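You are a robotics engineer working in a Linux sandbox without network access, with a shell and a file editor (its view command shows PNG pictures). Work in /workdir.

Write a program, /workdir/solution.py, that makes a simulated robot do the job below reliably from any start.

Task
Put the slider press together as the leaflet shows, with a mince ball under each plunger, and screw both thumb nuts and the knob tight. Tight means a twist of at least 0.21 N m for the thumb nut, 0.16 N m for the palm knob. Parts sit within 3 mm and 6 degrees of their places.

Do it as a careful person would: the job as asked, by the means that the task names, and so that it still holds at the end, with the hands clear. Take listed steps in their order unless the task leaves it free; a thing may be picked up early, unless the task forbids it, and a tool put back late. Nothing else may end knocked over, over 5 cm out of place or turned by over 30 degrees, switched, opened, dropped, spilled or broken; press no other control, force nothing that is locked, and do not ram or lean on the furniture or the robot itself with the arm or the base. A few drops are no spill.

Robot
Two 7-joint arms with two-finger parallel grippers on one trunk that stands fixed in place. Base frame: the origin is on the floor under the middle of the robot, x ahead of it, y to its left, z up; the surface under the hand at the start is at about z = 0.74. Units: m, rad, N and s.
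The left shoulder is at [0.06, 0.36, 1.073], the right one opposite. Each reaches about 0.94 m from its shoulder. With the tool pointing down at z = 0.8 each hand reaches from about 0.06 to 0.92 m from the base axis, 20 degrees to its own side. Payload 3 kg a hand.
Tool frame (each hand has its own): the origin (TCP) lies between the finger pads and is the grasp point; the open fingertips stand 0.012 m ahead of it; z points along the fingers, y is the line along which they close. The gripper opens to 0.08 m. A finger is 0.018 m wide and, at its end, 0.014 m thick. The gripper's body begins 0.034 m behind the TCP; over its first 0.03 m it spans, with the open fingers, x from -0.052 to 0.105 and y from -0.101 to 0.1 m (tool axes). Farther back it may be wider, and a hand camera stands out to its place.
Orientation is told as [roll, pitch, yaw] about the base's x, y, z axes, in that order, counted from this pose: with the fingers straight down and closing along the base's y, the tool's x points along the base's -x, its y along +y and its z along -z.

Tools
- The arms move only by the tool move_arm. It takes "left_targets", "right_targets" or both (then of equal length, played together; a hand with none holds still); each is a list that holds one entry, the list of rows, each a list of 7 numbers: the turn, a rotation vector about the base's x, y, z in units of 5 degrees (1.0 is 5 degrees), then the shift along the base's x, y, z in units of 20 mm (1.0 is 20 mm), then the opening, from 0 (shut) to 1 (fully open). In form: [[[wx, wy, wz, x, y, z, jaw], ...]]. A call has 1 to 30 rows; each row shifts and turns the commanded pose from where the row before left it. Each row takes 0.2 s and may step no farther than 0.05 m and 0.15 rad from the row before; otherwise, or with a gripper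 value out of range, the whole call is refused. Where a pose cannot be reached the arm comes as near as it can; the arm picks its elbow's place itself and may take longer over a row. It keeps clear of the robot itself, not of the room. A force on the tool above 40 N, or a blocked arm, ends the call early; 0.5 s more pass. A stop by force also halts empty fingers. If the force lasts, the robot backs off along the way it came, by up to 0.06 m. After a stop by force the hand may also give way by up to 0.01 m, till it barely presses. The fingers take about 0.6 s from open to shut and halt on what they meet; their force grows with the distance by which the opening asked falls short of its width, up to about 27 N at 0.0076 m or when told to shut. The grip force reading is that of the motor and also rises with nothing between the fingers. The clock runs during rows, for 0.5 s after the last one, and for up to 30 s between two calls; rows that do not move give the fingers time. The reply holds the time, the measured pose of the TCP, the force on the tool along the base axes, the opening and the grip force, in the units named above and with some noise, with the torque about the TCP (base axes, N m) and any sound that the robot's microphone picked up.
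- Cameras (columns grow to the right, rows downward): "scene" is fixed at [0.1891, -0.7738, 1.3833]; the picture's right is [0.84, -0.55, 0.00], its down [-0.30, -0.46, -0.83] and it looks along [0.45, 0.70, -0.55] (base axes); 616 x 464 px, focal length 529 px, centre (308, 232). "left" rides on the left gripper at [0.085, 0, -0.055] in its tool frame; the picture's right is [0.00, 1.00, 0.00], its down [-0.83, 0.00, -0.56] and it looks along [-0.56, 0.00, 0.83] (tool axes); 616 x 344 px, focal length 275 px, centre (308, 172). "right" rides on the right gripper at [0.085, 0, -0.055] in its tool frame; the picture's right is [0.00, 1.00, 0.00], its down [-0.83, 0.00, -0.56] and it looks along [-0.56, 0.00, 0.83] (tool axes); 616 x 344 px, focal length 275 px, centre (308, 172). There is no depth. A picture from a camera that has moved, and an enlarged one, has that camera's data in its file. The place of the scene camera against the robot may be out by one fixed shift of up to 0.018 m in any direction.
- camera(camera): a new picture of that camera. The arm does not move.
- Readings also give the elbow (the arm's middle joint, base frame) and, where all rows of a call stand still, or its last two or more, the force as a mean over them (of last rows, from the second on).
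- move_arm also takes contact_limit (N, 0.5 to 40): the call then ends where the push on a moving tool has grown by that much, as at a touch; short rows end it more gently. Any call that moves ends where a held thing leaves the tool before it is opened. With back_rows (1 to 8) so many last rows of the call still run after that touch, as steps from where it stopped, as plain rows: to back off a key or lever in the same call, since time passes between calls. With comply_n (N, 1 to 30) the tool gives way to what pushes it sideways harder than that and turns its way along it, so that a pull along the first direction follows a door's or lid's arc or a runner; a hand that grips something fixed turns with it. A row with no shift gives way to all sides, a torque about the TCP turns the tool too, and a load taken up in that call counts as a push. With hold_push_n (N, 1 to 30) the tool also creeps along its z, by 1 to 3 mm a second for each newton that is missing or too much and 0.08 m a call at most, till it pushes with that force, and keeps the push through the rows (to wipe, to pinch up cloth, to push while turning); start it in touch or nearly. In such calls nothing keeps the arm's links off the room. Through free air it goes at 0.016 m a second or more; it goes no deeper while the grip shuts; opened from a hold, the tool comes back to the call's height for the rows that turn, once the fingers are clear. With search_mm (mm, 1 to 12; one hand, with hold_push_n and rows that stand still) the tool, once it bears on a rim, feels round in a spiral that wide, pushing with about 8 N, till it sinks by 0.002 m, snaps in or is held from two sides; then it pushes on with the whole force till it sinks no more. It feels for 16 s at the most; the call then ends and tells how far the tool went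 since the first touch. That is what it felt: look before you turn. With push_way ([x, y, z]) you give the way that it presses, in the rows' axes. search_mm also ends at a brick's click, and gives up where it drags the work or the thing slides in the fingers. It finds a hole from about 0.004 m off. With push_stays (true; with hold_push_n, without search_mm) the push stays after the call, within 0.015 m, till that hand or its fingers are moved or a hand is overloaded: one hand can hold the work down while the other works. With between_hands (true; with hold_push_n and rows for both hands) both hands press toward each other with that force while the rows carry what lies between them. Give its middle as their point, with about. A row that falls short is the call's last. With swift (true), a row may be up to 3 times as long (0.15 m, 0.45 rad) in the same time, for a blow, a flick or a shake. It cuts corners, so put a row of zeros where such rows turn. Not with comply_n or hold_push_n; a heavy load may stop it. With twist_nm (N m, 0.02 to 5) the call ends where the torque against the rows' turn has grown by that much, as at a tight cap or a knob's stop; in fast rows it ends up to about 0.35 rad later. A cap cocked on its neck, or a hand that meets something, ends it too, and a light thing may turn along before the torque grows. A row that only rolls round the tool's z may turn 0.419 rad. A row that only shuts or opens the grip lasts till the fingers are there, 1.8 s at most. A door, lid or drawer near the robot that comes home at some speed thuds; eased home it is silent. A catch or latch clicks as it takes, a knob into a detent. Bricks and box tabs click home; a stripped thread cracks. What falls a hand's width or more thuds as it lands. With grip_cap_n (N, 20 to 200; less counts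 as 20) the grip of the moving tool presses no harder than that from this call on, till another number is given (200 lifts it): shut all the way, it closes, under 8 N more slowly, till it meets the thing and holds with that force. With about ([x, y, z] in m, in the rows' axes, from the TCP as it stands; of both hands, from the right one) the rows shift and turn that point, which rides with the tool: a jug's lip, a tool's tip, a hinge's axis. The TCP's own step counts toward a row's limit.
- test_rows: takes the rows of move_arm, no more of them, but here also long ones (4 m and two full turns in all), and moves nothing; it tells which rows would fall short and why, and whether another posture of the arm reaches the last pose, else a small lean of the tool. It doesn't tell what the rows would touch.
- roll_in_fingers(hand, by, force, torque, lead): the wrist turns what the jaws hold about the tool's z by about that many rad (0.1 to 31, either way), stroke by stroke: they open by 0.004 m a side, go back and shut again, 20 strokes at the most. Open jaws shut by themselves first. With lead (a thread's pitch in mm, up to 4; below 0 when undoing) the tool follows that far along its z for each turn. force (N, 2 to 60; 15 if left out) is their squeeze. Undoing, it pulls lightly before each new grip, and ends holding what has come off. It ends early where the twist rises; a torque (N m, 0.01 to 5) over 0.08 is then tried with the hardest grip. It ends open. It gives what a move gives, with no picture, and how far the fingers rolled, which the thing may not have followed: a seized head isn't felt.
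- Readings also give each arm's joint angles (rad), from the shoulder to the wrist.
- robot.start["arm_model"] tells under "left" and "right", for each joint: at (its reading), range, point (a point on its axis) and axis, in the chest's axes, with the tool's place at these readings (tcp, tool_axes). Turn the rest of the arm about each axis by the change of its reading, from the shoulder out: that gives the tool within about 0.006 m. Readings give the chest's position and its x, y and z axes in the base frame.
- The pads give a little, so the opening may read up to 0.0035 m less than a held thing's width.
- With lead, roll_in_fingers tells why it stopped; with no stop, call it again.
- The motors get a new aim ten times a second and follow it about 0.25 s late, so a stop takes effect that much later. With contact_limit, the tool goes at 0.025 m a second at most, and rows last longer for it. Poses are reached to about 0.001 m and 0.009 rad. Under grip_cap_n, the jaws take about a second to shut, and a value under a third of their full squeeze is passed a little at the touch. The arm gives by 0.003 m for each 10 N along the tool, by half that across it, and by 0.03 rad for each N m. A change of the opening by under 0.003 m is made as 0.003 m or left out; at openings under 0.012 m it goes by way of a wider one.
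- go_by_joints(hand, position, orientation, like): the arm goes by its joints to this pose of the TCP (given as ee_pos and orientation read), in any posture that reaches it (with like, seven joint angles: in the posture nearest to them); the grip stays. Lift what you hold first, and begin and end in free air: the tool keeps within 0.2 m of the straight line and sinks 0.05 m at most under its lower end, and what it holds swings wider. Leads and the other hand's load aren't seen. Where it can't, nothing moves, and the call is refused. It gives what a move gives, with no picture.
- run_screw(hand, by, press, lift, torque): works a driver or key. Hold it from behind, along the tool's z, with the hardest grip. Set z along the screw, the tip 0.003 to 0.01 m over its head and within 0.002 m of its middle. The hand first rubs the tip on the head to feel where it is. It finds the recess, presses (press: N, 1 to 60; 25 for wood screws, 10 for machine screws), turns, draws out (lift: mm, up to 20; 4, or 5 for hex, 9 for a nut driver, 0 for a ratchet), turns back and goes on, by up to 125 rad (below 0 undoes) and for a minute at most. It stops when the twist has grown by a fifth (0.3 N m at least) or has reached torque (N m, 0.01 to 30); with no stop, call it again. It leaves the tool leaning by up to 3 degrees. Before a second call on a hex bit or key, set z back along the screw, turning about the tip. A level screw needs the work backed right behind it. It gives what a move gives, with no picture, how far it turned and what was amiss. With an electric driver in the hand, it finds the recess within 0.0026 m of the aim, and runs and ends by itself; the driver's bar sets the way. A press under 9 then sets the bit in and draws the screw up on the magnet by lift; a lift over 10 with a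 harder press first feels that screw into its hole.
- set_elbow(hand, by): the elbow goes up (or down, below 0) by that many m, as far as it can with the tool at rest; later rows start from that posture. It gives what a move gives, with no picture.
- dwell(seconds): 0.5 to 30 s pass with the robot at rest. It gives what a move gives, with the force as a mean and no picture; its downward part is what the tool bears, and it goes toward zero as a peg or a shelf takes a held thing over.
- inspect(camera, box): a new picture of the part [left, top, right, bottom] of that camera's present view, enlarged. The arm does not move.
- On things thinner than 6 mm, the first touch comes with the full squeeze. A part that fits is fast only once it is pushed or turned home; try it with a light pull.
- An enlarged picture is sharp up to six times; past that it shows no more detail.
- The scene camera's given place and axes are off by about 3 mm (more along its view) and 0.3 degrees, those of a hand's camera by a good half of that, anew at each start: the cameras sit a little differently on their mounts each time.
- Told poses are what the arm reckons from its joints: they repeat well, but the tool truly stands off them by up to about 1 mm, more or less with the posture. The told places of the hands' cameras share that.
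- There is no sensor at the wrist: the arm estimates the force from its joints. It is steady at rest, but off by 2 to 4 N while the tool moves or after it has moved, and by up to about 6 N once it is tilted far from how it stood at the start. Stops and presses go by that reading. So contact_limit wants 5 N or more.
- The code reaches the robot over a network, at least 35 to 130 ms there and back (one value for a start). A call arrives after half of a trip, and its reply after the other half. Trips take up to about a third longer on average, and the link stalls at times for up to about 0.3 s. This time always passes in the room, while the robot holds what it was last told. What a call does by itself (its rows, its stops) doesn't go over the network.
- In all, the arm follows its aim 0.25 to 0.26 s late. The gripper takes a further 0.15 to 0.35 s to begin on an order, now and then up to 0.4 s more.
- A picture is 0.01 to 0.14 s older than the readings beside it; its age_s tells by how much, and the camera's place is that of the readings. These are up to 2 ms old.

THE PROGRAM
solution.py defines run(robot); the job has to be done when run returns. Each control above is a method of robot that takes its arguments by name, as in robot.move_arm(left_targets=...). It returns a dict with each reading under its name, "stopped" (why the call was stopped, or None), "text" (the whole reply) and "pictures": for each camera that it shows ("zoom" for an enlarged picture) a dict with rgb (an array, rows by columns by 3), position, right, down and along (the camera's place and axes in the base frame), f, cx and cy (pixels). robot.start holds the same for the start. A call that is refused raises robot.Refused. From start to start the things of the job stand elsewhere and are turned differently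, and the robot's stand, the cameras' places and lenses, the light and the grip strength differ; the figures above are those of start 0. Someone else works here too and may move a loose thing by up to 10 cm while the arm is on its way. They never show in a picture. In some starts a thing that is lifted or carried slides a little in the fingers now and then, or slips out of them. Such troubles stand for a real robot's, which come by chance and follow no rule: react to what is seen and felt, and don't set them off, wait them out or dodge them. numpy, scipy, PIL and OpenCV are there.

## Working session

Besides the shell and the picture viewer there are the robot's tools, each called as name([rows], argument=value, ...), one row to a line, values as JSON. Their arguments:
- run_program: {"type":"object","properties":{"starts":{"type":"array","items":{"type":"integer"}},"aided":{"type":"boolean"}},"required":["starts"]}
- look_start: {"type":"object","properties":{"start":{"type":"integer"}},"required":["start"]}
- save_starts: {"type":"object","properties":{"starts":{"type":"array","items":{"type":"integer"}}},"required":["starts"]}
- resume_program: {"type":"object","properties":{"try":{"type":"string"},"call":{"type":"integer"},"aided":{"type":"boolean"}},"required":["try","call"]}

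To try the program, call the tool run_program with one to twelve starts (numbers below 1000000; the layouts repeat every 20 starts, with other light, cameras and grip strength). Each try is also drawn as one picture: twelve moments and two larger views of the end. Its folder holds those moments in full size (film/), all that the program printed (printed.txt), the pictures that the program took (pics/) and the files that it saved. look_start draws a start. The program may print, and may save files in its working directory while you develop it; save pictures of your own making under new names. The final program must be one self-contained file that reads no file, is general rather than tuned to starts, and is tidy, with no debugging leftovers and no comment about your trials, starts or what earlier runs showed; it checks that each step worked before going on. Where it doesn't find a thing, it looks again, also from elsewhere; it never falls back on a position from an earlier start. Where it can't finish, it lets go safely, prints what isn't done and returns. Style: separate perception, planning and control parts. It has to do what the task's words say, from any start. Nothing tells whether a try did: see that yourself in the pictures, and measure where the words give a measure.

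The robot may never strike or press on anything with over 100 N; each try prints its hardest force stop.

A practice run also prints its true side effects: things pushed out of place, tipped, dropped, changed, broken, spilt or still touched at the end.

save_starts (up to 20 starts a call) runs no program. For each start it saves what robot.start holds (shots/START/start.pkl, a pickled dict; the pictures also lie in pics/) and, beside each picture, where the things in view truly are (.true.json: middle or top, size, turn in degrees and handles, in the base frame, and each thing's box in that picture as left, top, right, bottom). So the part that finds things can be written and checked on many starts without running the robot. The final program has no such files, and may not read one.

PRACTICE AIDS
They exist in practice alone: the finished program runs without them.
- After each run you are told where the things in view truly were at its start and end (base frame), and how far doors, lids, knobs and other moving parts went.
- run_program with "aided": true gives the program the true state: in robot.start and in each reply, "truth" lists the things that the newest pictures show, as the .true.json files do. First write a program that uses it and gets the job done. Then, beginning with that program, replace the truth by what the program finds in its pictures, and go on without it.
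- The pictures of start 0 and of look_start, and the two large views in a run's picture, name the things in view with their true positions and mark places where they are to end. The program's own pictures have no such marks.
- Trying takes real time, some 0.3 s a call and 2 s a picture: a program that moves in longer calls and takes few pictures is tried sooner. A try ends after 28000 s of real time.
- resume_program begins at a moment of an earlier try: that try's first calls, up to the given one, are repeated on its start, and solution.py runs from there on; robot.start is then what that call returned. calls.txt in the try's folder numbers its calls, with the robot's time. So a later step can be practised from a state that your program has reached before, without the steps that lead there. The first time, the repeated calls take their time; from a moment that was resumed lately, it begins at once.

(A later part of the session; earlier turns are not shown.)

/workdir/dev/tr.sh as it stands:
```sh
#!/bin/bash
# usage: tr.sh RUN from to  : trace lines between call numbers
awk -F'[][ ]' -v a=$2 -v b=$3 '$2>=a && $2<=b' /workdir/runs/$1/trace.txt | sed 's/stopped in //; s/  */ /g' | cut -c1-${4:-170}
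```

run_program(starts=[84,96,99,89,98,80,81,82,83,86,87,90])

```text
start 84: the program ran to its end; ended at 2249 s after 1044 calls; force stops 0; side effects: none; picture: runs/042_start84/film.png
truly, at the start (base frame, m): press base middle [0.637, -0.138, 0.817], turned -85.0 degrees; lifter disc middle [0.742, 0.182, 0.746], turned 122.0 degrees; mould ring middle [0.773, -0.09, 0.773], turned -7.0 degrees; mince ball middle [0.78, -0.318, 0.76], turned -17.0 degrees; plunger middle [0.518, 0.34, 0.761], turned -165.0 degrees; lifter disc middle [0.755, 0.061, 0.746], turned -148.0 degrees; mould ring middle [0.404, 0.186, 0.773], turned -173.0 degrees; mince ball middle [0.784, -0.53, 0.76], turned -96.0 degrees; plunger middle [0.682, 0.274, 0.761], turned 163.0 degrees; lifter disc middle [0.556, 0.153, 0.746], turned -129.0 degrees; mould ring middle [0.764, 0.322, 0.773], turned 86.0 degrees; mince ball middle [0.62, -0.606, 0.76], turned -165.0 degrees; plunger middle [0.443, 0.001, 0.761], turned 105.0 degrees; press bar middle [0.525, -0.13, 0.753], turned -93.0 degrees; press spring middle [0.874, -0.406, 0.789], turned -139.0 degrees; guide bush middle [0.396, -0.265, 0.75], turned 177.0 degrees
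truly, at the end (base frame, m): press base middle [0.637, -0.138, 0.817], turned -85.0 degrees; mould ring middle [0.644, -0.218, 0.791], turned 36.0 degrees; plunger middle [0.629, -0.058, 0.831], turned 140.0 degrees; mould ring middle [0.637, -0.139, 0.791], turned 178.0 degrees; plunger middle [0.637, -0.139, 0.831], turned 116.0 degrees; mould ring middle [0.63, -0.058, 0.791], turned 159.0 degrees; plunger middle [0.645, -0.218, 0.831], turned 127.0 degrees; press bar middle [0.636, -0.138, 0.869], turned -85.0 degrees; press spring middle [0.65, -0.272, 0.807], turned -128.0 degrees; guide bush middle [0.649, -0.272, 0.868], turned 169.0 degrees; press spring middle [0.624, -0.002, 0.807], turned 61.0 degrees; guide bush middle [0.625, -0.004, 0.868], turned -107.0 degrees; thumb nut middle [0.649, -0.273, 0.887], turned 164.0 degrees; palm knob middle [0.636, -0.138, 0.892], turned -176.0 degrees; mince plate middle [0.565, -0.45, 0.747], turned 90.0 degrees
Looking again: the left arm did not get where it was sent.
Looking again: the left arm did not get where it was sent.
Looking again: something is in the way of the mould ring.
Looking again: the left arm cannot follow its way.
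Looking again: the left arm cannot follow its way.
Looking again: the left arm cannot follow its way.
Looking again: the right arm did not get where it was sent.
The press is put together.

start 96: the program ran to its end; ended at 2727 s after 1358 calls; force stops 0; side effects: none; picture: runs/042_start96/film.png
truly, at the start (base frame, m): press base middle [0.474, -0.13, 0.817], turned -86.0 degrees; lifter disc middle [0.262, 0.092, 0.746], turned -91.0 degrees; mould ring middle [0.6, 0.016, 0.773], turned 127.0 degrees; mince ball middle [0.445, -0.59, 0.76], turned 21.0 degrees; plunger middle [0.566, 0.213, 0.761], turned 125.0 degrees; lifter disc middle [0.533, 0.114, 0.746], turned 12.0 degrees; mould ring middle [0.45, 0.169, 0.773], turned 86.0 degrees; mince ball middle [0.358, -0.475, 0.765], turned 96.0 degrees; plunger middle [0.402, 0.088, 0.761], turned -96.0 degrees; lifter disc middle [0.383, 0.347, 0.746], turned -106.0 degrees; mould ring middle [0.698, 0.251, 0.773], turned 110.0 degrees; mince ball middle [0.229, -0.399, 0.76], turned -54.0 degrees; plunger middle [0.513, 0.328, 0.761], turned -20.0 degrees; press bar middle [0.372, -0.164, 0.753], turned -89.0 degrees; press spring middle [0.55, -0.559, 0.789], turned -52.0 degrees; guide bush middle [0.365, 0.234, 0.75], turned 26.0 degrees
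truly, at the end (base frame, m): press base middle [0.474, -0.13, 0.817], turned -86.0 degrees; lifter disc middle [0.57, -0.11, 0.746], turned -152.0 degrees; mould ring middle [0.6, 0.016, 0.773], turned 127.0 degrees; mince ball middle [0.445, -0.59, 0.76], turned 21.0 degrees; plunger middle [0.566, 0.213, 0.761], turned 125.0 degrees; lifter disc middle [0.475, -0.13, 0.764], turned 38.0 degrees; mould ring middle [0.45, 0.169, 0.773], turned 86.0 degrees; mince ball middle [0.358, -0.475, 0.765], turned 96.0 degrees; plunger middle [0.402, 0.088, 0.761], turned -96.0 degrees; lifter disc middle [0.383, 0.347, 0.746], turned -106.0 degrees; mould ring middle [0.698, 0.251, 0.773], turned 110.0 degrees; mince ball middle [0.229, -0.399, 0.76], turned -54.0 degrees; plunger middle [0.513, 0.328, 0.761], turned -20.0 degrees; press bar middle [0.372, -0.164, 0.753], turned -89.0 degrees; press spring middle [0.55, -0.559, 0.789], turned -52.0 degrees; guide bush middle [0.365, 0.234, 0.75], turned 26.0 degrees
Looking again: the lifter disc slipped out of the fingers.
Looking again: the lifter disc does not go into its place.
Looking again: the lifter disc does not go into its place.
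Looking again: the lifter disc does not go into its place.
Looking again: the lifter disc does not go into its place.
Looking again: the lifter disc does not go into its place.
Looking again: the lifter disc does not go into its place.
Looking again: the lifter disc does not go into its place.
Looking again: the lifter disc does not go into its place.
Not fitted: 3 x lifter disc, 3 x mould ring, 3 x mince ball, 3 x plunger, 2 x spring, 1 x press bar, 2 x guide bush, 2 x thumb nut, 1 x palm knob

start 99: the program ran to its end; ended at 1900 s after 780 calls; force stops 0; side effects: none; picture: runs/042_start99/film.png
truly, at the start (base frame, m): press base middle [0.543, -0.007, 0.817], turned -92.0 degrees; lifter disc middle [0.428, 0.223, 0.746], turned 9.0 degrees; mould ring middle [0.565, 0.224, 0.773], turned 103.0 degrees; mince ball middle [0.355, -0.421, 0.76], turned 110.0 degrees; plunger middle [0.312, 0.254, 0.761], turned -41.0 degrees; lifter disc middle [0.439, 0.529, 0.746], turned -58.0 degrees; mould ring middle [0.566, 0.366, 0.773], turned 24.0 degrees; mince ball middle [0.341, -0.158, 0.76], turned 170.0 degrees; plunger middle [0.687, 0.258, 0.761], turned -45.0 degrees; lifter disc middle [0.321, 0.41, 0.746], turned 172.0 degrees; mould ring middle [0.75, 0.407, 0.773], turned -10.0 degrees; mince ball middle [0.535, -0.295, 0.766], turned 86.0 degrees; plunger middle [0.652, 0.115, 0.761], turned 80.0 degrees; press bar middle [0.425, -0.016, 0.753], turned -90.0 degrees; press spring middle [0.794, -0.221, 0.789], turned -89.0 degrees; guide bush middle [0.406, 0.343, 0.75], turned 101.0 degrees
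truly, at the end (base frame, m): press base middle [0.542, -0.006, 0.817], turned -91.0 degrees; mould ring middle [0.54, -0.086, 0.791], turned 93.0 degrees; plunger middle [0.541, -0.005, 0.831], turned 108.0 degrees; mould ring middle [0.542, -0.005, 0.791], turned -15.0 degrees; plunger middle [0.539, -0.085, 0.831], turned -92.0 degrees; mould ring middle [0.545, 0.075, 0.791], turned -78.0 degrees; plunger middle [0.545, 0.074, 0.831], turned 146.0 degrees; press bar middle [0.542, -0.005, 0.869], turned -91.0 degrees; press spring middle [0.546, 0.129, 0.807], turned -53.0 degrees; press spring middle [0.539, -0.142, 0.807], turned 110.0 degrees; guide bush middle [0.539, -0.14, 0.868], turned 66.0 degrees; thumb nut middle [0.539, -0.141, 0.887], turned 7.0 degrees; thumb nut middle [0.546, 0.129, 0.887], turned 105.0 degrees; palm knob middle [0.542, -0.005, 0.892], turned 138.0 degrees; mince plate middle [0.465, -0.3, 0.747], turned 90.0 degrees
Looking again: the press bar is not where it was.
The press is put together.

start 89: the program ran to its end; ended at 1906 s after 769 calls; force stops 0; side effects: none; picture: runs/042_start89/film.png
truly, at the start (base frame, m): press base middle [0.521, -0.036, 0.817], turned -86.0 degrees; lifter disc middle [0.4, 0.175, 0.746], turned 85.0 degrees; mould ring middle [0.663, 0.043, 0.773], turned 7.0 degrees; mince ball middle [0.41, -0.425, 0.765], turned -142.0 degrees; plunger middle [0.459, 0.36, 0.761], turned -107.0 degrees; lifter disc middle [0.336, 0.411, 0.746], turned 6.0 degrees; mould ring middle [0.538, 0.305, 0.773], turned -2.0 degrees; mince ball middle [0.738, -0.431, 0.76], turned -94.0 degrees; plunger middle [0.682, 0.136, 0.761], turned -123.0 degrees; lifter disc middle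 [0.31, 0.18, 0.746], turned 120.0 degrees; mould ring middle [0.666, 0.314, 0.773], turned -139.0 degrees; mince ball middle [0.362, -0.284, 0.76], turned 39.0 degrees; plunger middle [0.31, 0.291, 0.761], turned -103.0 degrees; press bar middle [0.404, -0.047, 0.753], turned -87.0 degrees; press spring middle [0.711, -0.281, 0.789], turned 32.0 degrees; guide bush middle [0.311, -0.193, 0.75], turned -26.0 degrees
truly, at the end (base frame, m): press base middle [0.521, -0.036, 0.817], turned -86.0 degrees; mould ring middle [0.527, -0.117, 0.791], turned 33.0 degrees; plunger middle [0.528, -0.117, 0.831], turned -156.0 degrees; mould ring middle [0.515, 0.044, 0.791], turned -51.0 degrees; plunger middle [0.521, -0.035, 0.831], turned -141.0 degrees; mould ring middle [0.521, -0.035, 0.791], turned -173.0 degrees; plunger middle [0.515, 0.043, 0.831], turned -129.0 degrees; press bar middle [0.521, -0.036, 0.869], turned -86.0 degrees; press spring middle [0.528, -0.172, 0.807], turned 48.0 degrees; guide bush middle [0.53, -0.171, 0.868], turned -14.0 degrees; thumb nut middle [0.53, -0.171, 0.887], turned -5.0 degrees; palm knob middle [0.521, -0.036, 0.892], turned 34.0 degrees; mince plate middle [0.456, -0.379, 0.747], turned 103.0 degrees
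Looking again: the right arm cannot follow its way.
The press is put together.

start 98: the program did not end by itself; ended at 461 s after 363 calls; force stops 0; side effects: sp spring0 is still touched; picture: runs/042_start98/film.png
truly, at the start (base frame, m): press base middle [0.612, -0.062, 0.817], turned 93.0 degrees; lifter disc middle [0.35, -0.099, 0.746], turned 53.0 degrees; mould ring middle [0.28, 0.126, 0.773], turned -100.0 degrees; mince ball middle [0.499, -0.148, 0.76], turned -126.0 degrees; plunger middle [0.384, 0.141, 0.761], turned -142.0 degrees; lifter disc middle [0.662, 0.153, 0.746], turned 69.0 degrees; mould ring middle [0.402, 0.254, 0.773], turned 77.0 degrees; mince ball middle [0.474, -0.363, 0.765], turned -69.0 degrees; plunger middle [0.528, 0.212, 0.761], turned 172.0 degrees; lifter disc middle [0.332, 0.353, 0.746], turned -6.0 degrees; mould ring middle [0.756, 0.299, 0.773], turned -130.0 degrees; mince ball middle [0.452, -0.541, 0.76], turned -133.0 degrees; plunger middle [0.531, 0.365, 0.761], turned -73.0 degrees; press bar middle [0.426, -0.083, 0.753], turned -89.0 degrees; press spring middle [0.482, -0.217, 0.789], turned -152.0 degrees; guide bush middle [0.486, 0.046, 0.75], turned -24.0 degrees
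truly, at the end (base frame, m): press base middle [0.612, -0.062, 0.817], turned 93.0 degrees; mould ring middle [0.617, -0.143, 0.791], turned -105.0 degrees; mince ball middle [0.611, -0.062, 0.79], turned -138.0 degrees; plunger middle [0.617, -0.143, 0.831], turned -154.0 degrees; lifter disc middle [0.607, 0.017, 0.764], turned -3.0 degrees; mould ring middle [0.612, -0.063, 0.791], turned 59.0 degrees; plunger middle [0.611, -0.063, 0.831], turned 153.0 degrees; mould ring middle [0.607, 0.017, 0.791], turned -179.0 degrees; plunger middle [0.607, 0.017, 0.831], turned -130.0 degrees; press bar middle [0.426, -0.083, 0.753], turned -89.0 degrees; press spring middle [0.625, 0.046, 0.966], turned -136.0 degrees; guide bush middle [0.486, 0.046, 0.75], turned -24.0 degrees; press spring middle [0.739, -0.359, 0.789], turned -13.0 degrees; guide bush middle [0.3, -0.019, 0.75], turned -157.0 degrees; thumb nut middle [0.533, 0.137, 0.748], turned 18.0 degrees; thumb nut middle [0.345, -0.238, 0.748], turned -92.0 degrees

start 80: the program ran to its end; ended at 1598 s after 683 calls; force stops 0; side effects: none; picture: runs/042_start80/film.png
truly, at the start (base frame, m): press base middle [0.583, -0.089, 0.817], turned -89.0 degrees; lifter disc middle [0.37, -0.113, 0.746], turned -137.0 degrees; mould ring middle [0.701, -0.091, 0.773], turned 113.0 degrees; mince ball middle [0.393, -0.319, 0.76], turned -161.0 degrees; plunger middle [0.638, 0.255, 0.761], turned -70.0 degrees; lifter disc middle [0.408, 0.423, 0.746], turned 173.0 degrees; mould ring middle [0.614, 0.141, 0.773], turned -178.0 degrees; mince ball middle [0.571, -0.452, 0.766], turned -55.0 degrees; plunger middle [0.687, 0.111, 0.761], turned 86.0 degrees; lifter disc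 middle [0.423, 0.311, 0.746], turned 36.0 degrees; mould ring middle [0.754, 0.254, 0.773], turned -163.0 degrees; mince ball middle [0.708, -0.216, 0.76], turned 104.0 degrees; plunger middle [0.665, 0.379, 0.761], turned -107.0 degrees; press bar middle [0.452, -0.042, 0.753], turned -86.0 degrees; press spring middle [0.759, -0.438, 0.789], turned -14.0 degrees; guide bush middle [0.47, -0.262, 0.75], turned -72.0 degrees
truly, at the end (base frame, m): press base middle [0.583, -0.088, 0.817], turned -90.0 degrees; mould ring middle [0.584, -0.168, 0.791], turned 151.0 degrees; plunger middle [0.583, -0.089, 0.831], turned -100.0 degrees; mould ring middle [0.583, -0.008, 0.791], turned 175.0 degrees; plunger middle [0.585, -0.168, 0.831], turned 94.0 degrees; mould ring middle [0.583, -0.088, 0.791], turned 168.0 degrees; plunger middle [0.583, -0.008, 0.831], turned -167.0 degrees; press bar middle [0.583, -0.087, 0.869], turned -89.0 degrees; press spring middle [0.584, -0.224, 0.807], turned 12.0 degrees; guide bush middle [0.584, -0.223, 0.868], turned -71.0 degrees; press spring middle [0.582, 0.048, 0.807], turned -158.0 degrees; thumb nut middle [0.584, -0.223, 0.887], turned -21.0 degrees; thumb nut middle [0.582, 0.047, 0.887], turned 74.0 degrees; palm knob middle [0.583, -0.087, 0.892], turned 75.0 degrees; mince plate middle [0.503, -0.443, 0.747], turned 91.0 degrees
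The press is put together.

start 81: the program ran to its end; ended at 1960 s after 897 calls; force stops 0; side effects: none; picture: runs/042_start81/film.png
truly, at the start (base frame, m): press base middle [0.519, -0.141, 0.817], turned -89.0 degrees; lifter disc middle [0.53, 0.074, 0.746], turned -71.0 degrees; mould ring middle [0.801, 0.086, 0.773], turned -6.0 degrees; mince ball middle [0.705, -0.432, 0.76], turned -102.0 degrees; plunger middle [0.309, 0.212, 0.761], turned 18.0 degrees; lifter disc middle [0.421, 0.15, 0.746], turned 80.0 degrees; mould ring middle [0.614, 0.094, 0.773], turned -82.0 degrees; mince ball middle [0.501, -0.438, 0.765], turned -18.0 degrees; plunger middle [0.639, -0.028, 0.761], turned -96.0 degrees; lifter disc middle [0.423, 0.298, 0.746], turned 117.0 degrees; mould ring middle [0.524, 0.317, 0.773], turned -96.0 degrees; mince ball middle [0.683, -0.196, 0.76], turned -106.0 degrees; plunger middle [0.522, 0.198, 0.761], turned -123.0 degrees; press bar middle [0.425, -0.143, 0.753], turned -89.0 degrees; press spring middle [0.64, -0.578, 0.789], turned 152.0 degrees; guide bush middle [0.363, -0.148, 0.75], turned -77.0 degrees
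truly, at the end (base frame, m): press base middle [0.519, -0.141, 0.817], turned -89.0 degrees; mould ring middle [0.52, -0.141, 0.791], turned -20.0 degrees; plunger middle [0.517, -0.06, 0.831], turned -125.0 degrees; mould ring middle [0.521, -0.221, 0.791], turned -58.0 degrees; plunger middle [0.521, -0.221, 0.831], turned -88.0 degrees; mould ring middle [0.517, -0.061, 0.791], turned -147.0 degrees; plunger middle [0.52, -0.141, 0.831], turned -144.0 degrees; press bar middle [0.518, -0.141, 0.869], turned -89.0 degrees; press spring middle [0.519, -0.007, 0.807], turned -148.0 degrees; guide bush middle [0.521, -0.276, 0.868], turned -98.0 degrees; press spring middle [0.519, -0.276, 0.807], turned 19.0 degrees; guide bush middle [0.516, -0.006, 0.868], turned -53.0 degrees; thumb nut middle [0.522, -0.276, 0.887], turned 73.0 degrees; thumb nut middle [0.517, -0.006, 0.887], turned -127.0 degrees; palm knob middle [0.518, -0.141, 0.892], turned -79.0 degrees; mince plate middle [0.468, -0.455, 0.747], turned 84.0 degrees
Looking again: the lifter disc is not where it was.
Looking again: the right arm cannot follow its way.
The press is put together.

start 82: the program ran to its end; ended at 1945 s after 793 calls; force stops 0; side effects: none; picture: runs/042_start82/film.png
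truly, at the start (base frame, m): press base middle [0.552, -0.137, 0.817], turned -101.0 degrees; lifter disc middle [0.272, 0.101, 0.746], turned 102.0 degrees; mould ring middle [0.59, 0.075, 0.773], turned 90.0 degrees; mince ball middle [0.523, -0.342, 0.76], turned 3.0 degrees; plunger middle [0.682, -0.103, 0.761], turned 103.0 degrees; lifter disc middle [0.412, 0.323, 0.746], turned 118.0 degrees; mould ring middle [0.754, 0.186, 0.773], turned 89.0 degrees; mince ball middle [0.683, -0.336, 0.76], turned 160.0 degrees; plunger middle [0.636, 0.152, 0.761], turned -90.0 degrees; lifter disc middle [0.371, 0.209, 0.746], turned 178.0 degrees; mould ring middle [0.465, 0.143, 0.773], turned -37.0 degrees; mince ball middle [0.491, -0.607, 0.76], turned 122.0 degrees; plunger middle [0.52, 0.375, 0.761], turned 52.0 degrees; press bar middle [0.388, -0.183, 0.753], turned -89.0 degrees; press spring middle [0.708, -0.462, 0.789], turned -41.0 degrees; guide bush middle [0.314, -0.307, 0.75], turned 42.0 degrees
truly, at the end (base frame, m): press base middle [0.55, -0.136, 0.817], turned -101.0 degrees; mould ring middle [0.536, -0.215, 0.791], turned 102.0 degrees; plunger middle [0.536, -0.214, 0.831], turned 8.0 degrees; mould ring middle [0.565, -0.058, 0.791], turned 33.0 degrees; plunger middle [0.55, -0.137, 0.831], turned -116.0 degrees; mould ring middle [0.55, -0.137, 0.791], turned -56.0 degrees; plunger middle [0.565, -0.059, 0.831], turned -19.0 degrees; press bar middle [0.55, -0.137, 0.869], turned -101.0 degrees; press spring middle [0.576, -0.003, 0.807], turned 8.0 degrees; guide bush middle [0.525, -0.269, 0.868], turned 71.0 degrees; press spring middle [0.527, -0.27, 0.807], turned -51.0 degrees; guide bush middle [0.576, -0.004, 0.868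], turned 97.0 degrees; thumb nut middle [0.524, -0.269, 0.887], turned -10.0 degrees; thumb nut middle [0.576, -0.004, 0.887], turned -179.0 degrees; palm knob middle [0.55, -0.137, 0.892], turned -44.0 degrees; mince plate middle [0.465, -0.45, 0.747], turned 90.0 degrees
Looking again: the hand met something beside the press bar.
Looking again: the left arm cannot follow its way.
The press is put together.

start 83: the program did not end by itself; ended at 125 s after 83 calls; force stops 0; side effects: sp disc0 is still touched; picture: runs/042_start83/film.png
truly, at the start (base frame, m): press base middle [0.634, -0.055, 0.817], turned -95.0 degrees; lifter disc middle [0.402, 0.205, 0.746], turned 114.0 degrees; mould ring middle [0.777, 0.237, 0.773], turned -82.0 degrees; mince ball middle [0.603, -0.522, 0.76], turned -116.0 degrees; plunger middle [0.772, 0.001, 0.761], turned -176.0 degrees; lifter disc middle [0.548, 0.272, 0.746], turned 47.0 degrees; mould ring middle [0.779, 0.397, 0.773], turned 113.0 degrees; mince ball middle [0.497, -0.362, 0.766], turned 45.0 degrees; plunger middle [0.642, 0.228, 0.761], turned 33.0 degrees; lifter disc middle [0.463, 0.349, 0.746], turned 98.0 degrees; mould ring middle [0.602, 0.472, 0.773], turned -136.0 degrees; mince ball middle [0.391, -0.159, 0.76], turned 65.0 degrees; plunger middle [0.459, 0.129, 0.761], turned -91.0 degrees; press bar middle [0.517, -0.077, 0.753], turned -86.0 degrees; press spring middle [0.741, -0.132, 0.789], turned 115.0 degrees; guide bush middle [0.444, -0.008, 0.75], turned 43.0 degrees
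truly, at the end (base frame, m): press base middle [0.634, -0.055, 0.817], turned -95.0 degrees; lifter disc middle [0.626, -0.132, 0.79], turned 78.0 degrees; mould ring middle [0.777, 0.237, 0.773], turned -82.0 degrees; mince ball middle [0.603, -0.522, 0.76], turned -116.0 degrees; plunger middle [0.772, 0.001, 0.761], turned -176.0 degrees; lifter disc middle [0.548, 0.272, 0.746], turned 47.0 degrees; mould ring middle [0.779, 0.397, 0.773], turned 113.0 degrees; mince ball middle [0.497, -0.362, 0.766], turned 45.0 degrees; plunger middle [0.642, 0.228, 0.761], turned 33.0 degrees; lifter disc middle [0.634, -0.055, 0.764], turned 62.0 degrees; mould ring middle [0.602, 0.472, 0.773], turned -136.0 degrees; mince ball middle [0.391, -0.159, 0.76], turned 65.0 degrees; plunger middle [0.459, 0.129, 0.761], turned -91.0 degrees; press bar middle [0.517, -0.077, 0.753], turned -86.0 degrees; press spring middle [0.741, -0.132, 0.789], turned 115.0 degrees; guide bush middle [0.444, -0.008, 0.75], turned 43.0 degrees

start 86: the program ran to its end; ended at 1641 s after 707 calls; force stops 0; side effects: none; picture: runs/042_start86/film.png
truly, at the start (base frame, m): press base middle [0.572, 0.041, 0.817], turned -89.0 degrees; lifter disc middle [0.745, 0.125, 0.746], turned 139.0 degrees; mould ring middle [0.751, 0.275, 0.773], turned -40.0 degrees; mince ball middle [0.532, -0.335, 0.765], turned 154.0 degrees; plunger middle [0.556, 0.37, 0.761], turned -177.0 degrees; lifter disc middle [0.474, 0.277, 0.746], turned -157.0 degrees; mould ring middle [0.55, 0.481, 0.773], turned 19.0 degrees; mince ball middle [0.361, -0.115, 0.76], turned 93.0 degrees; plunger middle [0.365, 0.312, 0.761], turned -64.0 degrees; lifter disc middle [0.445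, 0.423, 0.746], turned 25.0 degrees; mould ring middle [0.533, 0.568, 0.773], turned -8.0 degrees; mince ball middle [0.689, -0.003, 0.76], turned 125.0 degrees; plunger middle [0.646, 0.439, 0.761], turned 102.0 degrees; press bar middle [0.476, 0.029, 0.753], turned -92.0 degrees; press spring middle [0.689, -0.083, 0.789], turned -42.0 degrees; guide bush middle [0.361, 0.208, 0.75], turned -122.0 degrees
truly, at the end (base frame, m): press base middle [0.571, 0.04, 0.817], turned -89.0 degrees; mould ring middle [0.571, 0.041, 0.791], turned -61.0 degrees; plunger middle [0.572, 0.04, 0.831], turned 155.0 degrees; mould ring middle [0.572, -0.04, 0.791], turned -48.0 degrees; plunger middle [0.573, -0.04, 0.831], turned 13.0 degrees; mould ring middle [0.569, 0.12, 0.791], turned -119.0 degrees; press bar middle [0.571, 0.041, 0.869], turned -89.0 degrees; press spring middle [0.575, -0.093, 0.807], turned 98.0 degrees; guide bush middle [0.573, -0.094, 0.868], turned 89.0 degrees; thumb nut middle [0.568, 0.175, 0.887], turned -162.0 degrees; thumb nut middle [0.574, -0.095, 0.887], turned -42.0 degrees; palm knob middle [0.571, 0.041, 0.892], turned 53.0 degrees; mince plate middle [0.53, -0.272, 0.747], turned 89.0 degrees
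Looking again: the left arm did not get where it was sent.
The press is put together.

start 87: the program did not end by itself; ended at 871 s after 518 calls; force stops 0; side effects: sp spring0 is still touched; picture: runs/042_start87/film.png
truly, at the start (base frame, m): press base middle [0.583, -0.074, 0.817], turned -97.0 degrees; lifter disc middle [0.436, 0.179, 0.746], turned -136.0 degrees; mould ring middle [0.744, 0.139, 0.773], turned -165.0 degrees; mince ball middle [0.684, -0.462, 0.76], turned -44.0 degrees; plunger middle [0.369, -0.083, 0.761], turned -176.0 degrees; lifter disc middle [0.623, 0.193, 0.746], turned -3.0 degrees; mould ring middle [0.748, -0.062, 0.773], turned -77.0 degrees; mince ball middle [0.468, -0.382, 0.765], turned -132.0 degrees; plunger middle [0.385, 0.288, 0.761], turned 81.0 degrees; lifter disc middle [0.467, 0.368, 0.746], turned 152.0 degrees; mould ring middle [0.603, 0.283, 0.773], turned 20.0 degrees; mince ball middle [0.375, -0.322, 0.76], turned 174.0 degrees; plunger middle [0.577, 0.437, 0.761], turned -5.0 degrees; press bar middle [0.472, -0.057, 0.753], turned -90.0 degrees; press spring middle [0.584, -0.354, 0.763], turned -91.0 degrees; guide bush middle [0.372, 0.006, 0.75], turned 25.0 degrees
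truly, at the end (base frame, m): press base middle [0.583, -0.074, 0.817], turned -97.0 degrees; mould ring middle [0.593, 0.006, 0.791], turned 143.0 degrees; plunger middle [0.574, -0.153, 0.831], turned -168.0 degrees; mould ring middle [0.573, -0.153, 0.791], turned -47.0 degrees; plunger middle [0.583, -0.074, 0.831], turned 59.0 degrees; mould ring middle [0.583, -0.073, 0.791], turned -10.0 degrees; plunger middle [0.593, 0.006, 0.831], turned -79.0 degrees; press bar middle [0.429, -0.107, 0.753], turned -121.0 degrees; press spring middle [0.626, 0.037, 0.964], turned 112.0 degrees; guide bush middle [0.372, 0.006, 0.75], turned 25.0 degrees; press spring middle [0.567, -0.208, 0.807], turned -91.0 degrees; guide bush middle [0.455, 0.276, 0.75], turned 37.0 degrees; thumb nut middle [0.51, 0.135, 0.748], turned -172.0 degrees; thumb nut middle [0.359, 0.129, 0.748], turned -36.0 degrees; palm knob middle [0.751, -0.207, 0.761], turned -22.0 degrees; leaflet middle [0.922, -0.105, 0.873], turned -90.0 degrees
Looking again: the spring is not where it was.

start 90: the program ran to its end; ended at 1895 s after 778 calls; force stops 0; side effects: none; picture: runs/042_start90/film.png
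truly, at the start (base frame, m): press base middle [0.49, -0.126, 0.817], turned -93.0 degrees; lifter disc middle [0.244, 0.13, 0.746], turned -89.0 degrees; mould ring middle [0.602, -0.062, 0.773], turned -14.0 degrees; mince ball middle [0.29, -0.106, 0.76], turned 10.0 degrees; plunger middle [0.509, 0.115, 0.761], turned -43.0 degrees; lifter disc middle [0.461, 0.437, 0.746], turned 55.0 degrees; mould ring middle [0.601, 0.166, 0.773], turned 70.0 degrees; mince ball middle [0.282, -0.387, 0.76], turned 178.0 degrees; plunger middle [0.381, 0.273, 0.761], turned -65.0 degrees; lifter disc middle [0.277, 0.273, 0.746], turned 138.0 degrees; mould ring middle [0.589, 0.322, 0.773], turned 173.0 degrees; mince ball middle [0.652, -0.365, 0.76], turned 154.0 degrees; plunger middle [0.461, 0.242, 0.761], turned 80.0 degrees; press bar middle [0.361, -0.115, 0.753], turned -90.0 degrees; press spring middle [0.583, -0.275, 0.789], turned -76.0 degrees; guide bush middle [0.319, 0.151, 0.75], turned 8.0 degrees
truly, at the end (base frame, m): press base middle [0.489, -0.126, 0.817], turned -93.0 degrees; mould ring middle [0.485, -0.207, 0.791], turned 13.0 degrees; plunger middle [0.485, -0.206, 0.831], turned -48.0 degrees; mould ring middle [0.494, -0.045, 0.791], turned 30.0 degrees; plunger middle [0.494, -0.046, 0.831], turned -113.0 degrees; mould ring middle [0.489, -0.125, 0.791], turned 132.0 degrees; plunger middle [0.489, -0.125, 0.831], turned 47.0 degrees; press bar middle [0.49, -0.126, 0.869], turned -93.0 degrees; press spring middle [0.497, 0.009, 0.807], turned -53.0 degrees; guide bush middle [0.496, 0.009, 0.868], turned 5.0 degrees; press spring middle [0.483, -0.262, 0.807], turned -1.0 degrees; guide bush middle [0.483, -0.261, 0.868], turned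 117.0 degrees; thumb nut middle [0.497, 0.009, 0.887], turned -178.0 degrees; thumb nut middle [0.482, -0.261, 0.887], turned -49.0 degrees; palm knob middle [0.49, -0.126, 0.892], turned 96.0 degrees; mince plate middle [0.415, -0.4, 0.747], turned 90.0 degrees
Looking again: the plunger is not where it was.
The press is put together.
```

```bash
cd /workdir; for s in 98 83 87; do ls runs/042_start$s; head -c 1500 runs/042_start$s/fault.txt; tail -n 3 runs/042_start$s/trace.txt | cut -c1-160; tail -n 2 runs/042_start$s/calls.txt; cat runs/042_start$s/printed.txt | tail -5; done; cat /tmp/cr5.out
```

```text
calls.txt
fault.txt
film
film.png
pics
printed.txt
solution.py
trace.txt
[357 456]     move r [ 479.7 -215.3  120.5] F [-0.9 -2.8  1.4] Tz-0.11 gap24.2 gf28 
[357 456] INSERT spring -0.135
[362 461]     fit#76 mark  sup0.66 n552 d [-0.9 -1.5  0.6] rot [0. 0. 0.]
362 461.1 s inspect
363 461.2 s inspect
calls.txt
fault.txt
film
film.png
pics
printed.txt
solution.py
trace.txt
[77 119]     move l [401.9 209.6  38.3] F [-0.4  1.  -2.7] Tz-0.06 gap50.8 gf30 
[77 119] INSERT disc -0.08
[82 125]     fit#10 mark  sup0.76 n1011 d [-0.4 -0.1  0.3] rot [ 0. -0.  0.]
82 124.8 s inspect
83 125.1 s inspect
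calls.txt
fault.txt
film
film.png
pics
printed.txt
solution.py
trace.txt
[512 863]     move r [ 635.6 -421.6  117.1] F [ 2.1 -1.5 -0.3] Tz0.02 gap23.9 gf43 
[512 863] INSERT spring 0.135
[517 870]     fit#102 mark  sup0.64 n552 d [-1.  -0.3  0.2] rot [0. 0. 0.]
517 870.7 s inspect
518 871.2 s inspect
Looking again: the spring is not where it was.
ok 1112
```

```bash
cd /workdir; dev/tr.sh 042_start96 41 210 150 | grep -v "SWING\|go_b" | head -75
```

```text
[41 58] SURVEY base [ 474.5 -128.6 740. ] -86.4 missing {} [] guesses []
[41 58] TAKE disc left [533.4 114.8 740. ] yaw-75 lean0 tilt0
[46 82] fit#0 part disc sup0.85 n347 d [-0.4 0.8 0.5] rot [0. 0. 0.]
[48 86] move l [532.5 114.3 16.9] F [-1. -1.2 1.5] Tz0.28 gap66.9 gf0 
[48 86] feel short0.8 drift [ 0.5 0.2 -19.3]
[49 86] fit#1 part disc sup0.79 n660 d [ 0. 0.1 -0. ] rot [0. 0. 0.]
[50 88] move l [532.5 114.3 17.1] F [-1. -1.1 1.5] Tz0.31 gap50.7 gf44 
[51 88] fit#2 held disc sup0.74 n185 d [-0. 0. -0.1] rot [-0.1 -0. 0. ]
[51 88] fit#3 held disc sup0.75 n185 d [ 0. -0. 0.] rot [-0. 0. -0.]
[52 89] move l [531.9 115.1 37.2] F [ 1.5 -2.4 -2. ] Tz-0.16 gap50.7 gf44 
[52 89] INSERT disc 0.0
[57 95] fit#4 mark sup0.71 n1841 d [-1.6 0.3 0.1] rot [0. 0. 0.1]
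[57 95] MISHAP the lifter disc slipped out of the fingers
[58 96] move l [ 472. -128.5 64.1] F [-0.7 -1.2 0.7] Tz-0.07 gap0.0 gf28 row 1 (left hand): the held thing left the tool
[58 96] UNTANGLE left [ 0.8 0.7 0.1 1.9 -0.1 0.6 0.1]
[80 122] SURVEY base [ 474.4 -133.6 739.9] -86.2 missing {'disc': 1, 'ball': 1} [] guesses [('disc', [468, -140, 766]), ('disc', [430, -68, 880]), ('d
[80 122] STUDY disc [ 468. -140. 766.3]
[89 143] best sup0.62 n993 tilt1
[89 143] STUDIED None
[89 143] STUDY disc [430. -68. 880.]
[104 180] best sup0.00 n0 tilt179
[104 180] best sup0.00 n0 tilt177
[104 180] STUDIED None
[104 180] STUDY disc [ 426. -234. 880.]
[113 221] best sup0.23 n800 tilt94
[113 221] best sup0.29 n690 tilt81
[113 221] STUDIED None
[113 221] STUDY ball [ 244. -398. 760.5]
[125 267] best sup0.59 n531 tilt0
[125 267] STUDIED (array([ 229.4, -398.8, 760.5]), 0, '')
[125 267] STUDY disc [ 474.4 -133.6 763.9]
[139 293] best sup0.69 n1002 tilt0
[139 293] STUDIED None
[139 293] STUDY disc [469.2 -53.8 763.9]
[152 324] STUDIED None
[152 324] STUDY disc [ 479.6 -213.4 763.9]
[169 350] STUDIED None
[169 350] TAKE disc right [261.1 91.8 740. ] yaw52 lean0 tilt0
[177 365] fit#5 part disc sup0.75 n349 d [-1.2 -0.4 0.3] rot [0. 0. 0.]
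[179 368] move r [261.8 93. 15.6] F [-0.3 0.8 1.2] Tz0.03 gap66.9 gf0 
[179 368] feel short-0.8 drift [ -0.3 -0.6 -20.7]
[180 368] fit#6 part disc sup0.76 n662 d [-0.2 0.1 0.2] rot [0. 0. 0.]
[181 370] move r [261.7 93. 15.7] F [-0.2 0.9 1.3] Tz0.03 gap51.3 gf44 
[182 370] fit#7 held disc sup0.74 n188 d [-0.1 0.3 -0.1] rot [-0. -0. -0.]
[182 370] fit#8 held disc sup0.75 n188 d [-0. -0. -0.] rot [0. 0. 0.]
[183 371] move r [262. 93.8 35. ] F [ 0.4 0. -2.1] Tz-0.16 gap51.3 gf44 
[183 371] INSERT disc 0.0
[188 375] fit#9 mark sup0.48 n2762 d [-1.9 3. 0.1] rot [-0. -0. 0.]
[192 379] lineup 3 [0.3 0.2 5.3] [0.1 0.1 0.1] yaw26
[193 380] move r [ 475.5 -129.8 45.7] F [-0.7 -0.3 2.1] Tz-0.04 gap51.3 gf44 row 2 (right hand): TOUCH
[193 380] feel short12.4 drift [0.2 0.1 0.1]
[194 380] move r [ 475.3 -130.1 54.3] F [ 0.3 0.5 -1.7] Tz-0.19 gap51.3 gf44 
[199 383] fit#10 mark sup0.47 n2717 d [-0. 0.2 0.1] rot [-0. -0. 0.]
[201 385] lineup 1 [-0.4 0.2 8.1] [-0.3 0.2 -0.3] yaw26
[202 386] move r [ 474.8 -129.9 45.6] F [-0.7 -1. 1.6] Tz-0.06 gap51.3 gf44 row 2 (right hand): TOUCH
[202 386] feel short12.5 drift [ 0.2 -0.2 -2.6]
[203 387] move r [ 474.3 -129.8 54.1] F [ 0. -0.1 -1.9] Tz-0.22 gap51.3 gf44 
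[205 388] lineup 1 [-0.5 -0.2 7.5] [ 0.2 -0.1 0.3] yaw26
[206 389] move r [ 475.7 -130.1 45.8] F [-0.2 -0.2 1.1] Tz-0.04 gap51.3 gf43 row 2 (right hand): TOUCH
[206 389] feel short12.6 drift [ 0.3 0. -1.9]
[207 390] move r [ 475.3 -130.4 53.1] F [ 0.2 -0.2 -1.8] Tz-0.16 gap51.3 gf44 
[209 392] lineup 1 [0.4 0.2 7.5] [-0. -0.2 -0.1] yaw26
[210 393] move r [ 474.3 -129.8 45.6] F [-0.4 -0.5 0.6] Tz0.00 gap51.3 gf44 row 2 (right hand): TOUCH
[210 393] feel short12.8 drift [ 0.4 0. -1.7]
```

```bash
cd /workdir; wc -l src/*.py; grep -n "def looks_alike" -A45 src/58_measuring.py
```

```text
   106 src/10_head.py
   222 src/20_shapes.py
   128 src/30_parts.py
   239 src/40_edges.py
   133 src/50_survey.py
   170 src/55_finding.py
   188 src/58_measuring.py
   102 src/59_strays.py
   296 src/60_planning.py
   370 src/62_choosing.py
   256 src/70_control.py
    63 src/75_looking.py
   332 src/80_handling.py
    94 src/90_job.py
  2699 total
60:def looks_alike(before, after, kind, grip):
61-    """Whether two pictures show the edges of a held part in the same place."""
62-    camera = before.tool.inverse() @ before.camera
63-
64-    def shifts(line):
65-        return np.array([(x, y, 0) for x in line for y in line]) * MM @ camera.R.T
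66-
67-    points = grip.apply(kind.body.visible_edges(grip.local(camera.p))[0])
68-    points = points[before.shows(before.project(before.tool.apply(points))[0], 6)]
69-    if len(points) < 15:
70-        return False
71-    points = (points[:, None] + shifts((-0.6, 0, 0.6))).reshape(-1, 3)[::max(1, len(points) // 300)]
72-    then, now = edge_directions(before, points[None]), edge_directions(after, points + shifts(np.linspace(-4, 4, 33))[:, None])
73-    scores = np.sum(then * now, (1, 2)) / np.sqrt(np.sum(then ** 2) * np.sum(now ** 2, (1, 2)) + 1e-9)
74-    return scores[len(scores) // 2] > max(0.3, 0.88 * scores.max())
75-
76-
77-@dataclass
78-class Load:
79-    """A part in the fingers: its pose in the tool's frame, and where the tool took it.
80-
81-    seen is the part's fit in the picture. A part that is only pinched may have turned in the
82-    fingers. It is left the way up it was taken; up is that direction in its own frame.
83-    """
84-    kind: Kind
85-    grip: Pose
86-    gap: float
87-    origin: Pose
88-    picture: View = None
89-    seen: Fit = None
90-    up: np.ndarray = None
91-
92-    @property
93-    def only_pinched(self):
94-        return self.up is not None
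95-
96-    def carried(self, tool):
97-        return Thing(self.kind, tool @ self.grip)
98-
99-    def tool_for(self, pose):
100-        return pose @ self.grip.inverse()
101-
102-    def follow(self, view):
103-        """Takes over a slide that the picture shows; tells whether there was one."""
104-        if self.only_pinched or looks_alike(self.picture, view, self.kind, self.seen.pose):
105-            return False
```

```bash
cd /workdir; cat src/59_strays.py
```

```text
# ======================================================================================
# Perception: parts that have fallen, and may lie anyhow
# ======================================================================================

PALE = ("white", "steel")


def find_strays(table_map, scene, kind):
    """Guesses at where a missing part lies: patches of its colour that nothing known accounts for."""
    alike = PALE if kind.colour in PALE else (kind.colour,)
    mirrors = [thing for thing in scene.fitted() if thing.kind is RING and kind.colour == BALL.colour]
    table_map = table_map.behind([thing for thing in scene.things() if thing.kind.colour in alike] + mirrors)
    over_press = np.all(np.abs((table_map.xy - scene.base.p[:2]) @ scene.base.R[:2, :2]) < [0.17, 0.06], -1)
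    area = scene.room.is_open(table_map.xy, 0.035) & (np.linalg.norm(table_map.xy, axis=-1) < FARTHEST)
    heights, radius = (kind.girth / 2, 0.045, 0.07, 0.1, 0.14), (kind.girth + kind.height) / 5
    cue = "busy" if kind is SPRING else kind.colour
    scores = np.array([table_map.ring_mean(table_map.layer(cue, height) * area, 0, radius / MM) for height in heights])
    scores[1:] *= over_press
    peaks = table_map.peaks(scores.max(0), 0.15, 0.06, scene.missing(kind) + 2)
    return [Thing(kind, Pose([*place, TABLE_Z + heights[scores[(..., *cell)].argmax()] - kind.height / 2]))
            for place, _, cell in peaks]


def poses_at(kind, xy, floor, tilts):
    """Poses on a floor in these tilts (in degrees), in so many directions that one of them is near enough to fit."""
    size = np.hypot(kind.girth, kind.height) / 2
    for tilt in np.multiply(tilts, DEG):
        whole = np.pi if kind.reversible and abs(tilt - np.pi / 2) < 1 * DEG else 2 * np.pi
        for yaw in np.linspace(0, whole, max(1, int(whole * np.sin(tilt) * size / 0.006)), endpoint=False):
            yield kind.laid(xy, tilt, yaw, floor)


def fit_loose(views, kind, pose, reach):
    """Fits a part that may be tilted any way."""
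    middle = Thing(kind, pose).middle
    free = [*zip(SLIDE_AND_LIFT, (0.05, 0.05, 3 * MM))]
    if kind is not BALL:
        free += [(turning(axis, middle, pose), 0.2) for axis in pose.R.T[:2 if kind.round and kind is not SPRING else 3]]
    return fit_body(views, kind.body, pose, *zip(*free), reach)


def merit_of(fit):
    return (fit.support - 0.3) * fit.count


def best_fit(views, kind, poses):
    """The best fit from any of the poses. Each picture judges it by itself, as they may disagree a little."""
    fits = [fit_loose(views, kind, pose, 14 * MM) for pose in poses]
    for spins in (8 if kind is SPRING else 1, 1):
        fits = [fit_loose(views, kind, fit.pose @ upright(0, 0, 0, 2 * np.pi * k / spins), 5 * MM)
                for fit in sorted(fits, key=merit_of)[-6:] for k in range(spins)]
    best = max(fits, key=merit_of)
    singly = [fit_body([view], kind.body, best.pose, reach=1.5 * MM) for view in views]
    return replace(best, support=sum(fit.support * fit.count for fit in singly) / max(best.count, 1))


def colour_share(views, colour, points):
    """How many of the points have this colour in the pictures that show them."""
    hits = []
    for view in views:
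        pixels = view.project(points)[0]
        pixels = np.round(pixels[view.shows(pixels) & view.unhidden(points)]).astype(int)
        hits += list(Colours(view).layers[colour][pixels[:, 1], pixels[:, 0]])
    return np.mean(hits) if hits else 0.0


def identify(views, scene, guess):
    """The part that the pictures show near the guess, in whatever pose it has; or None.

    The tilts in which it rests by itself are tried first, then those in which it may lean on something.
    """
    kind, xy = guess.kind, guess.middle[:2]
    views = [view.among(scene.neighbours(guess)) for view in views]

    def has_its_colour(thing, least):
        inner = thing.middle + 0.7 * (thing.cloud() - thing.middle)
        return kind.colour == "steel" or colour_share(views, kind.colour, inner) > least

    if not has_its_colour(guess, 0.05):
        return None
    points = np.vstack([thing.cloud() for thing in scene.things()])
    under = points[(np.linalg.norm(points[:, :2] - xy, axis=1) < 0.012) & (points[:, 2] < guess.middle[2] + 0.015)]
    floors = {TABLE_Z, under[:, 2].max(initial=TABLE_Z)}
    most = 0 if kind in (BALL, BAR) else 90 if kind.reversible else 180
    poses = [guess.pose]
    for tilts in (np.unique(kind.rests[:most + 1]) if most else [0], np.arange(12, most, 15)):
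        fit = best_fit(views, kind, poses + [pose for floor in floors for pose in poses_at(kind, xy, floor, tilts)])
        poses = [fit.pose]
        if fit.support > 0.55:
            break
    thing = Thing(kind, kind.reversed(fit.pose) if kind.reversible and fit.pose.axis[2] < 0 else fit.pose)
    if thing.pose.tilt < 4 * DEG:
        thing.pose = upright(*(thing.middle - kind.height / 2 * UP), thing.pose.yaw)
    lowest = thing.cloud()[:, 2].min()
    floor = min(TABLE_Z, rest_height(thing.middle, scene.props), key=lambda floor: abs(floor - lowest))
    if lowest < floor + 2.5 * MM:
        thing.pose = thing.pose.raised(floor - lowest)
    is_known = any(other.kind is kind and np.linalg.norm(other.middle - thing.middle) < 0.8 * min(kind.height, kind.girth)
                   for other in scene.things())
    return thing if fit.support > 0.4 and fit.count > 100 and has_its_colour(thing, 0.5) and not is_known else None
```

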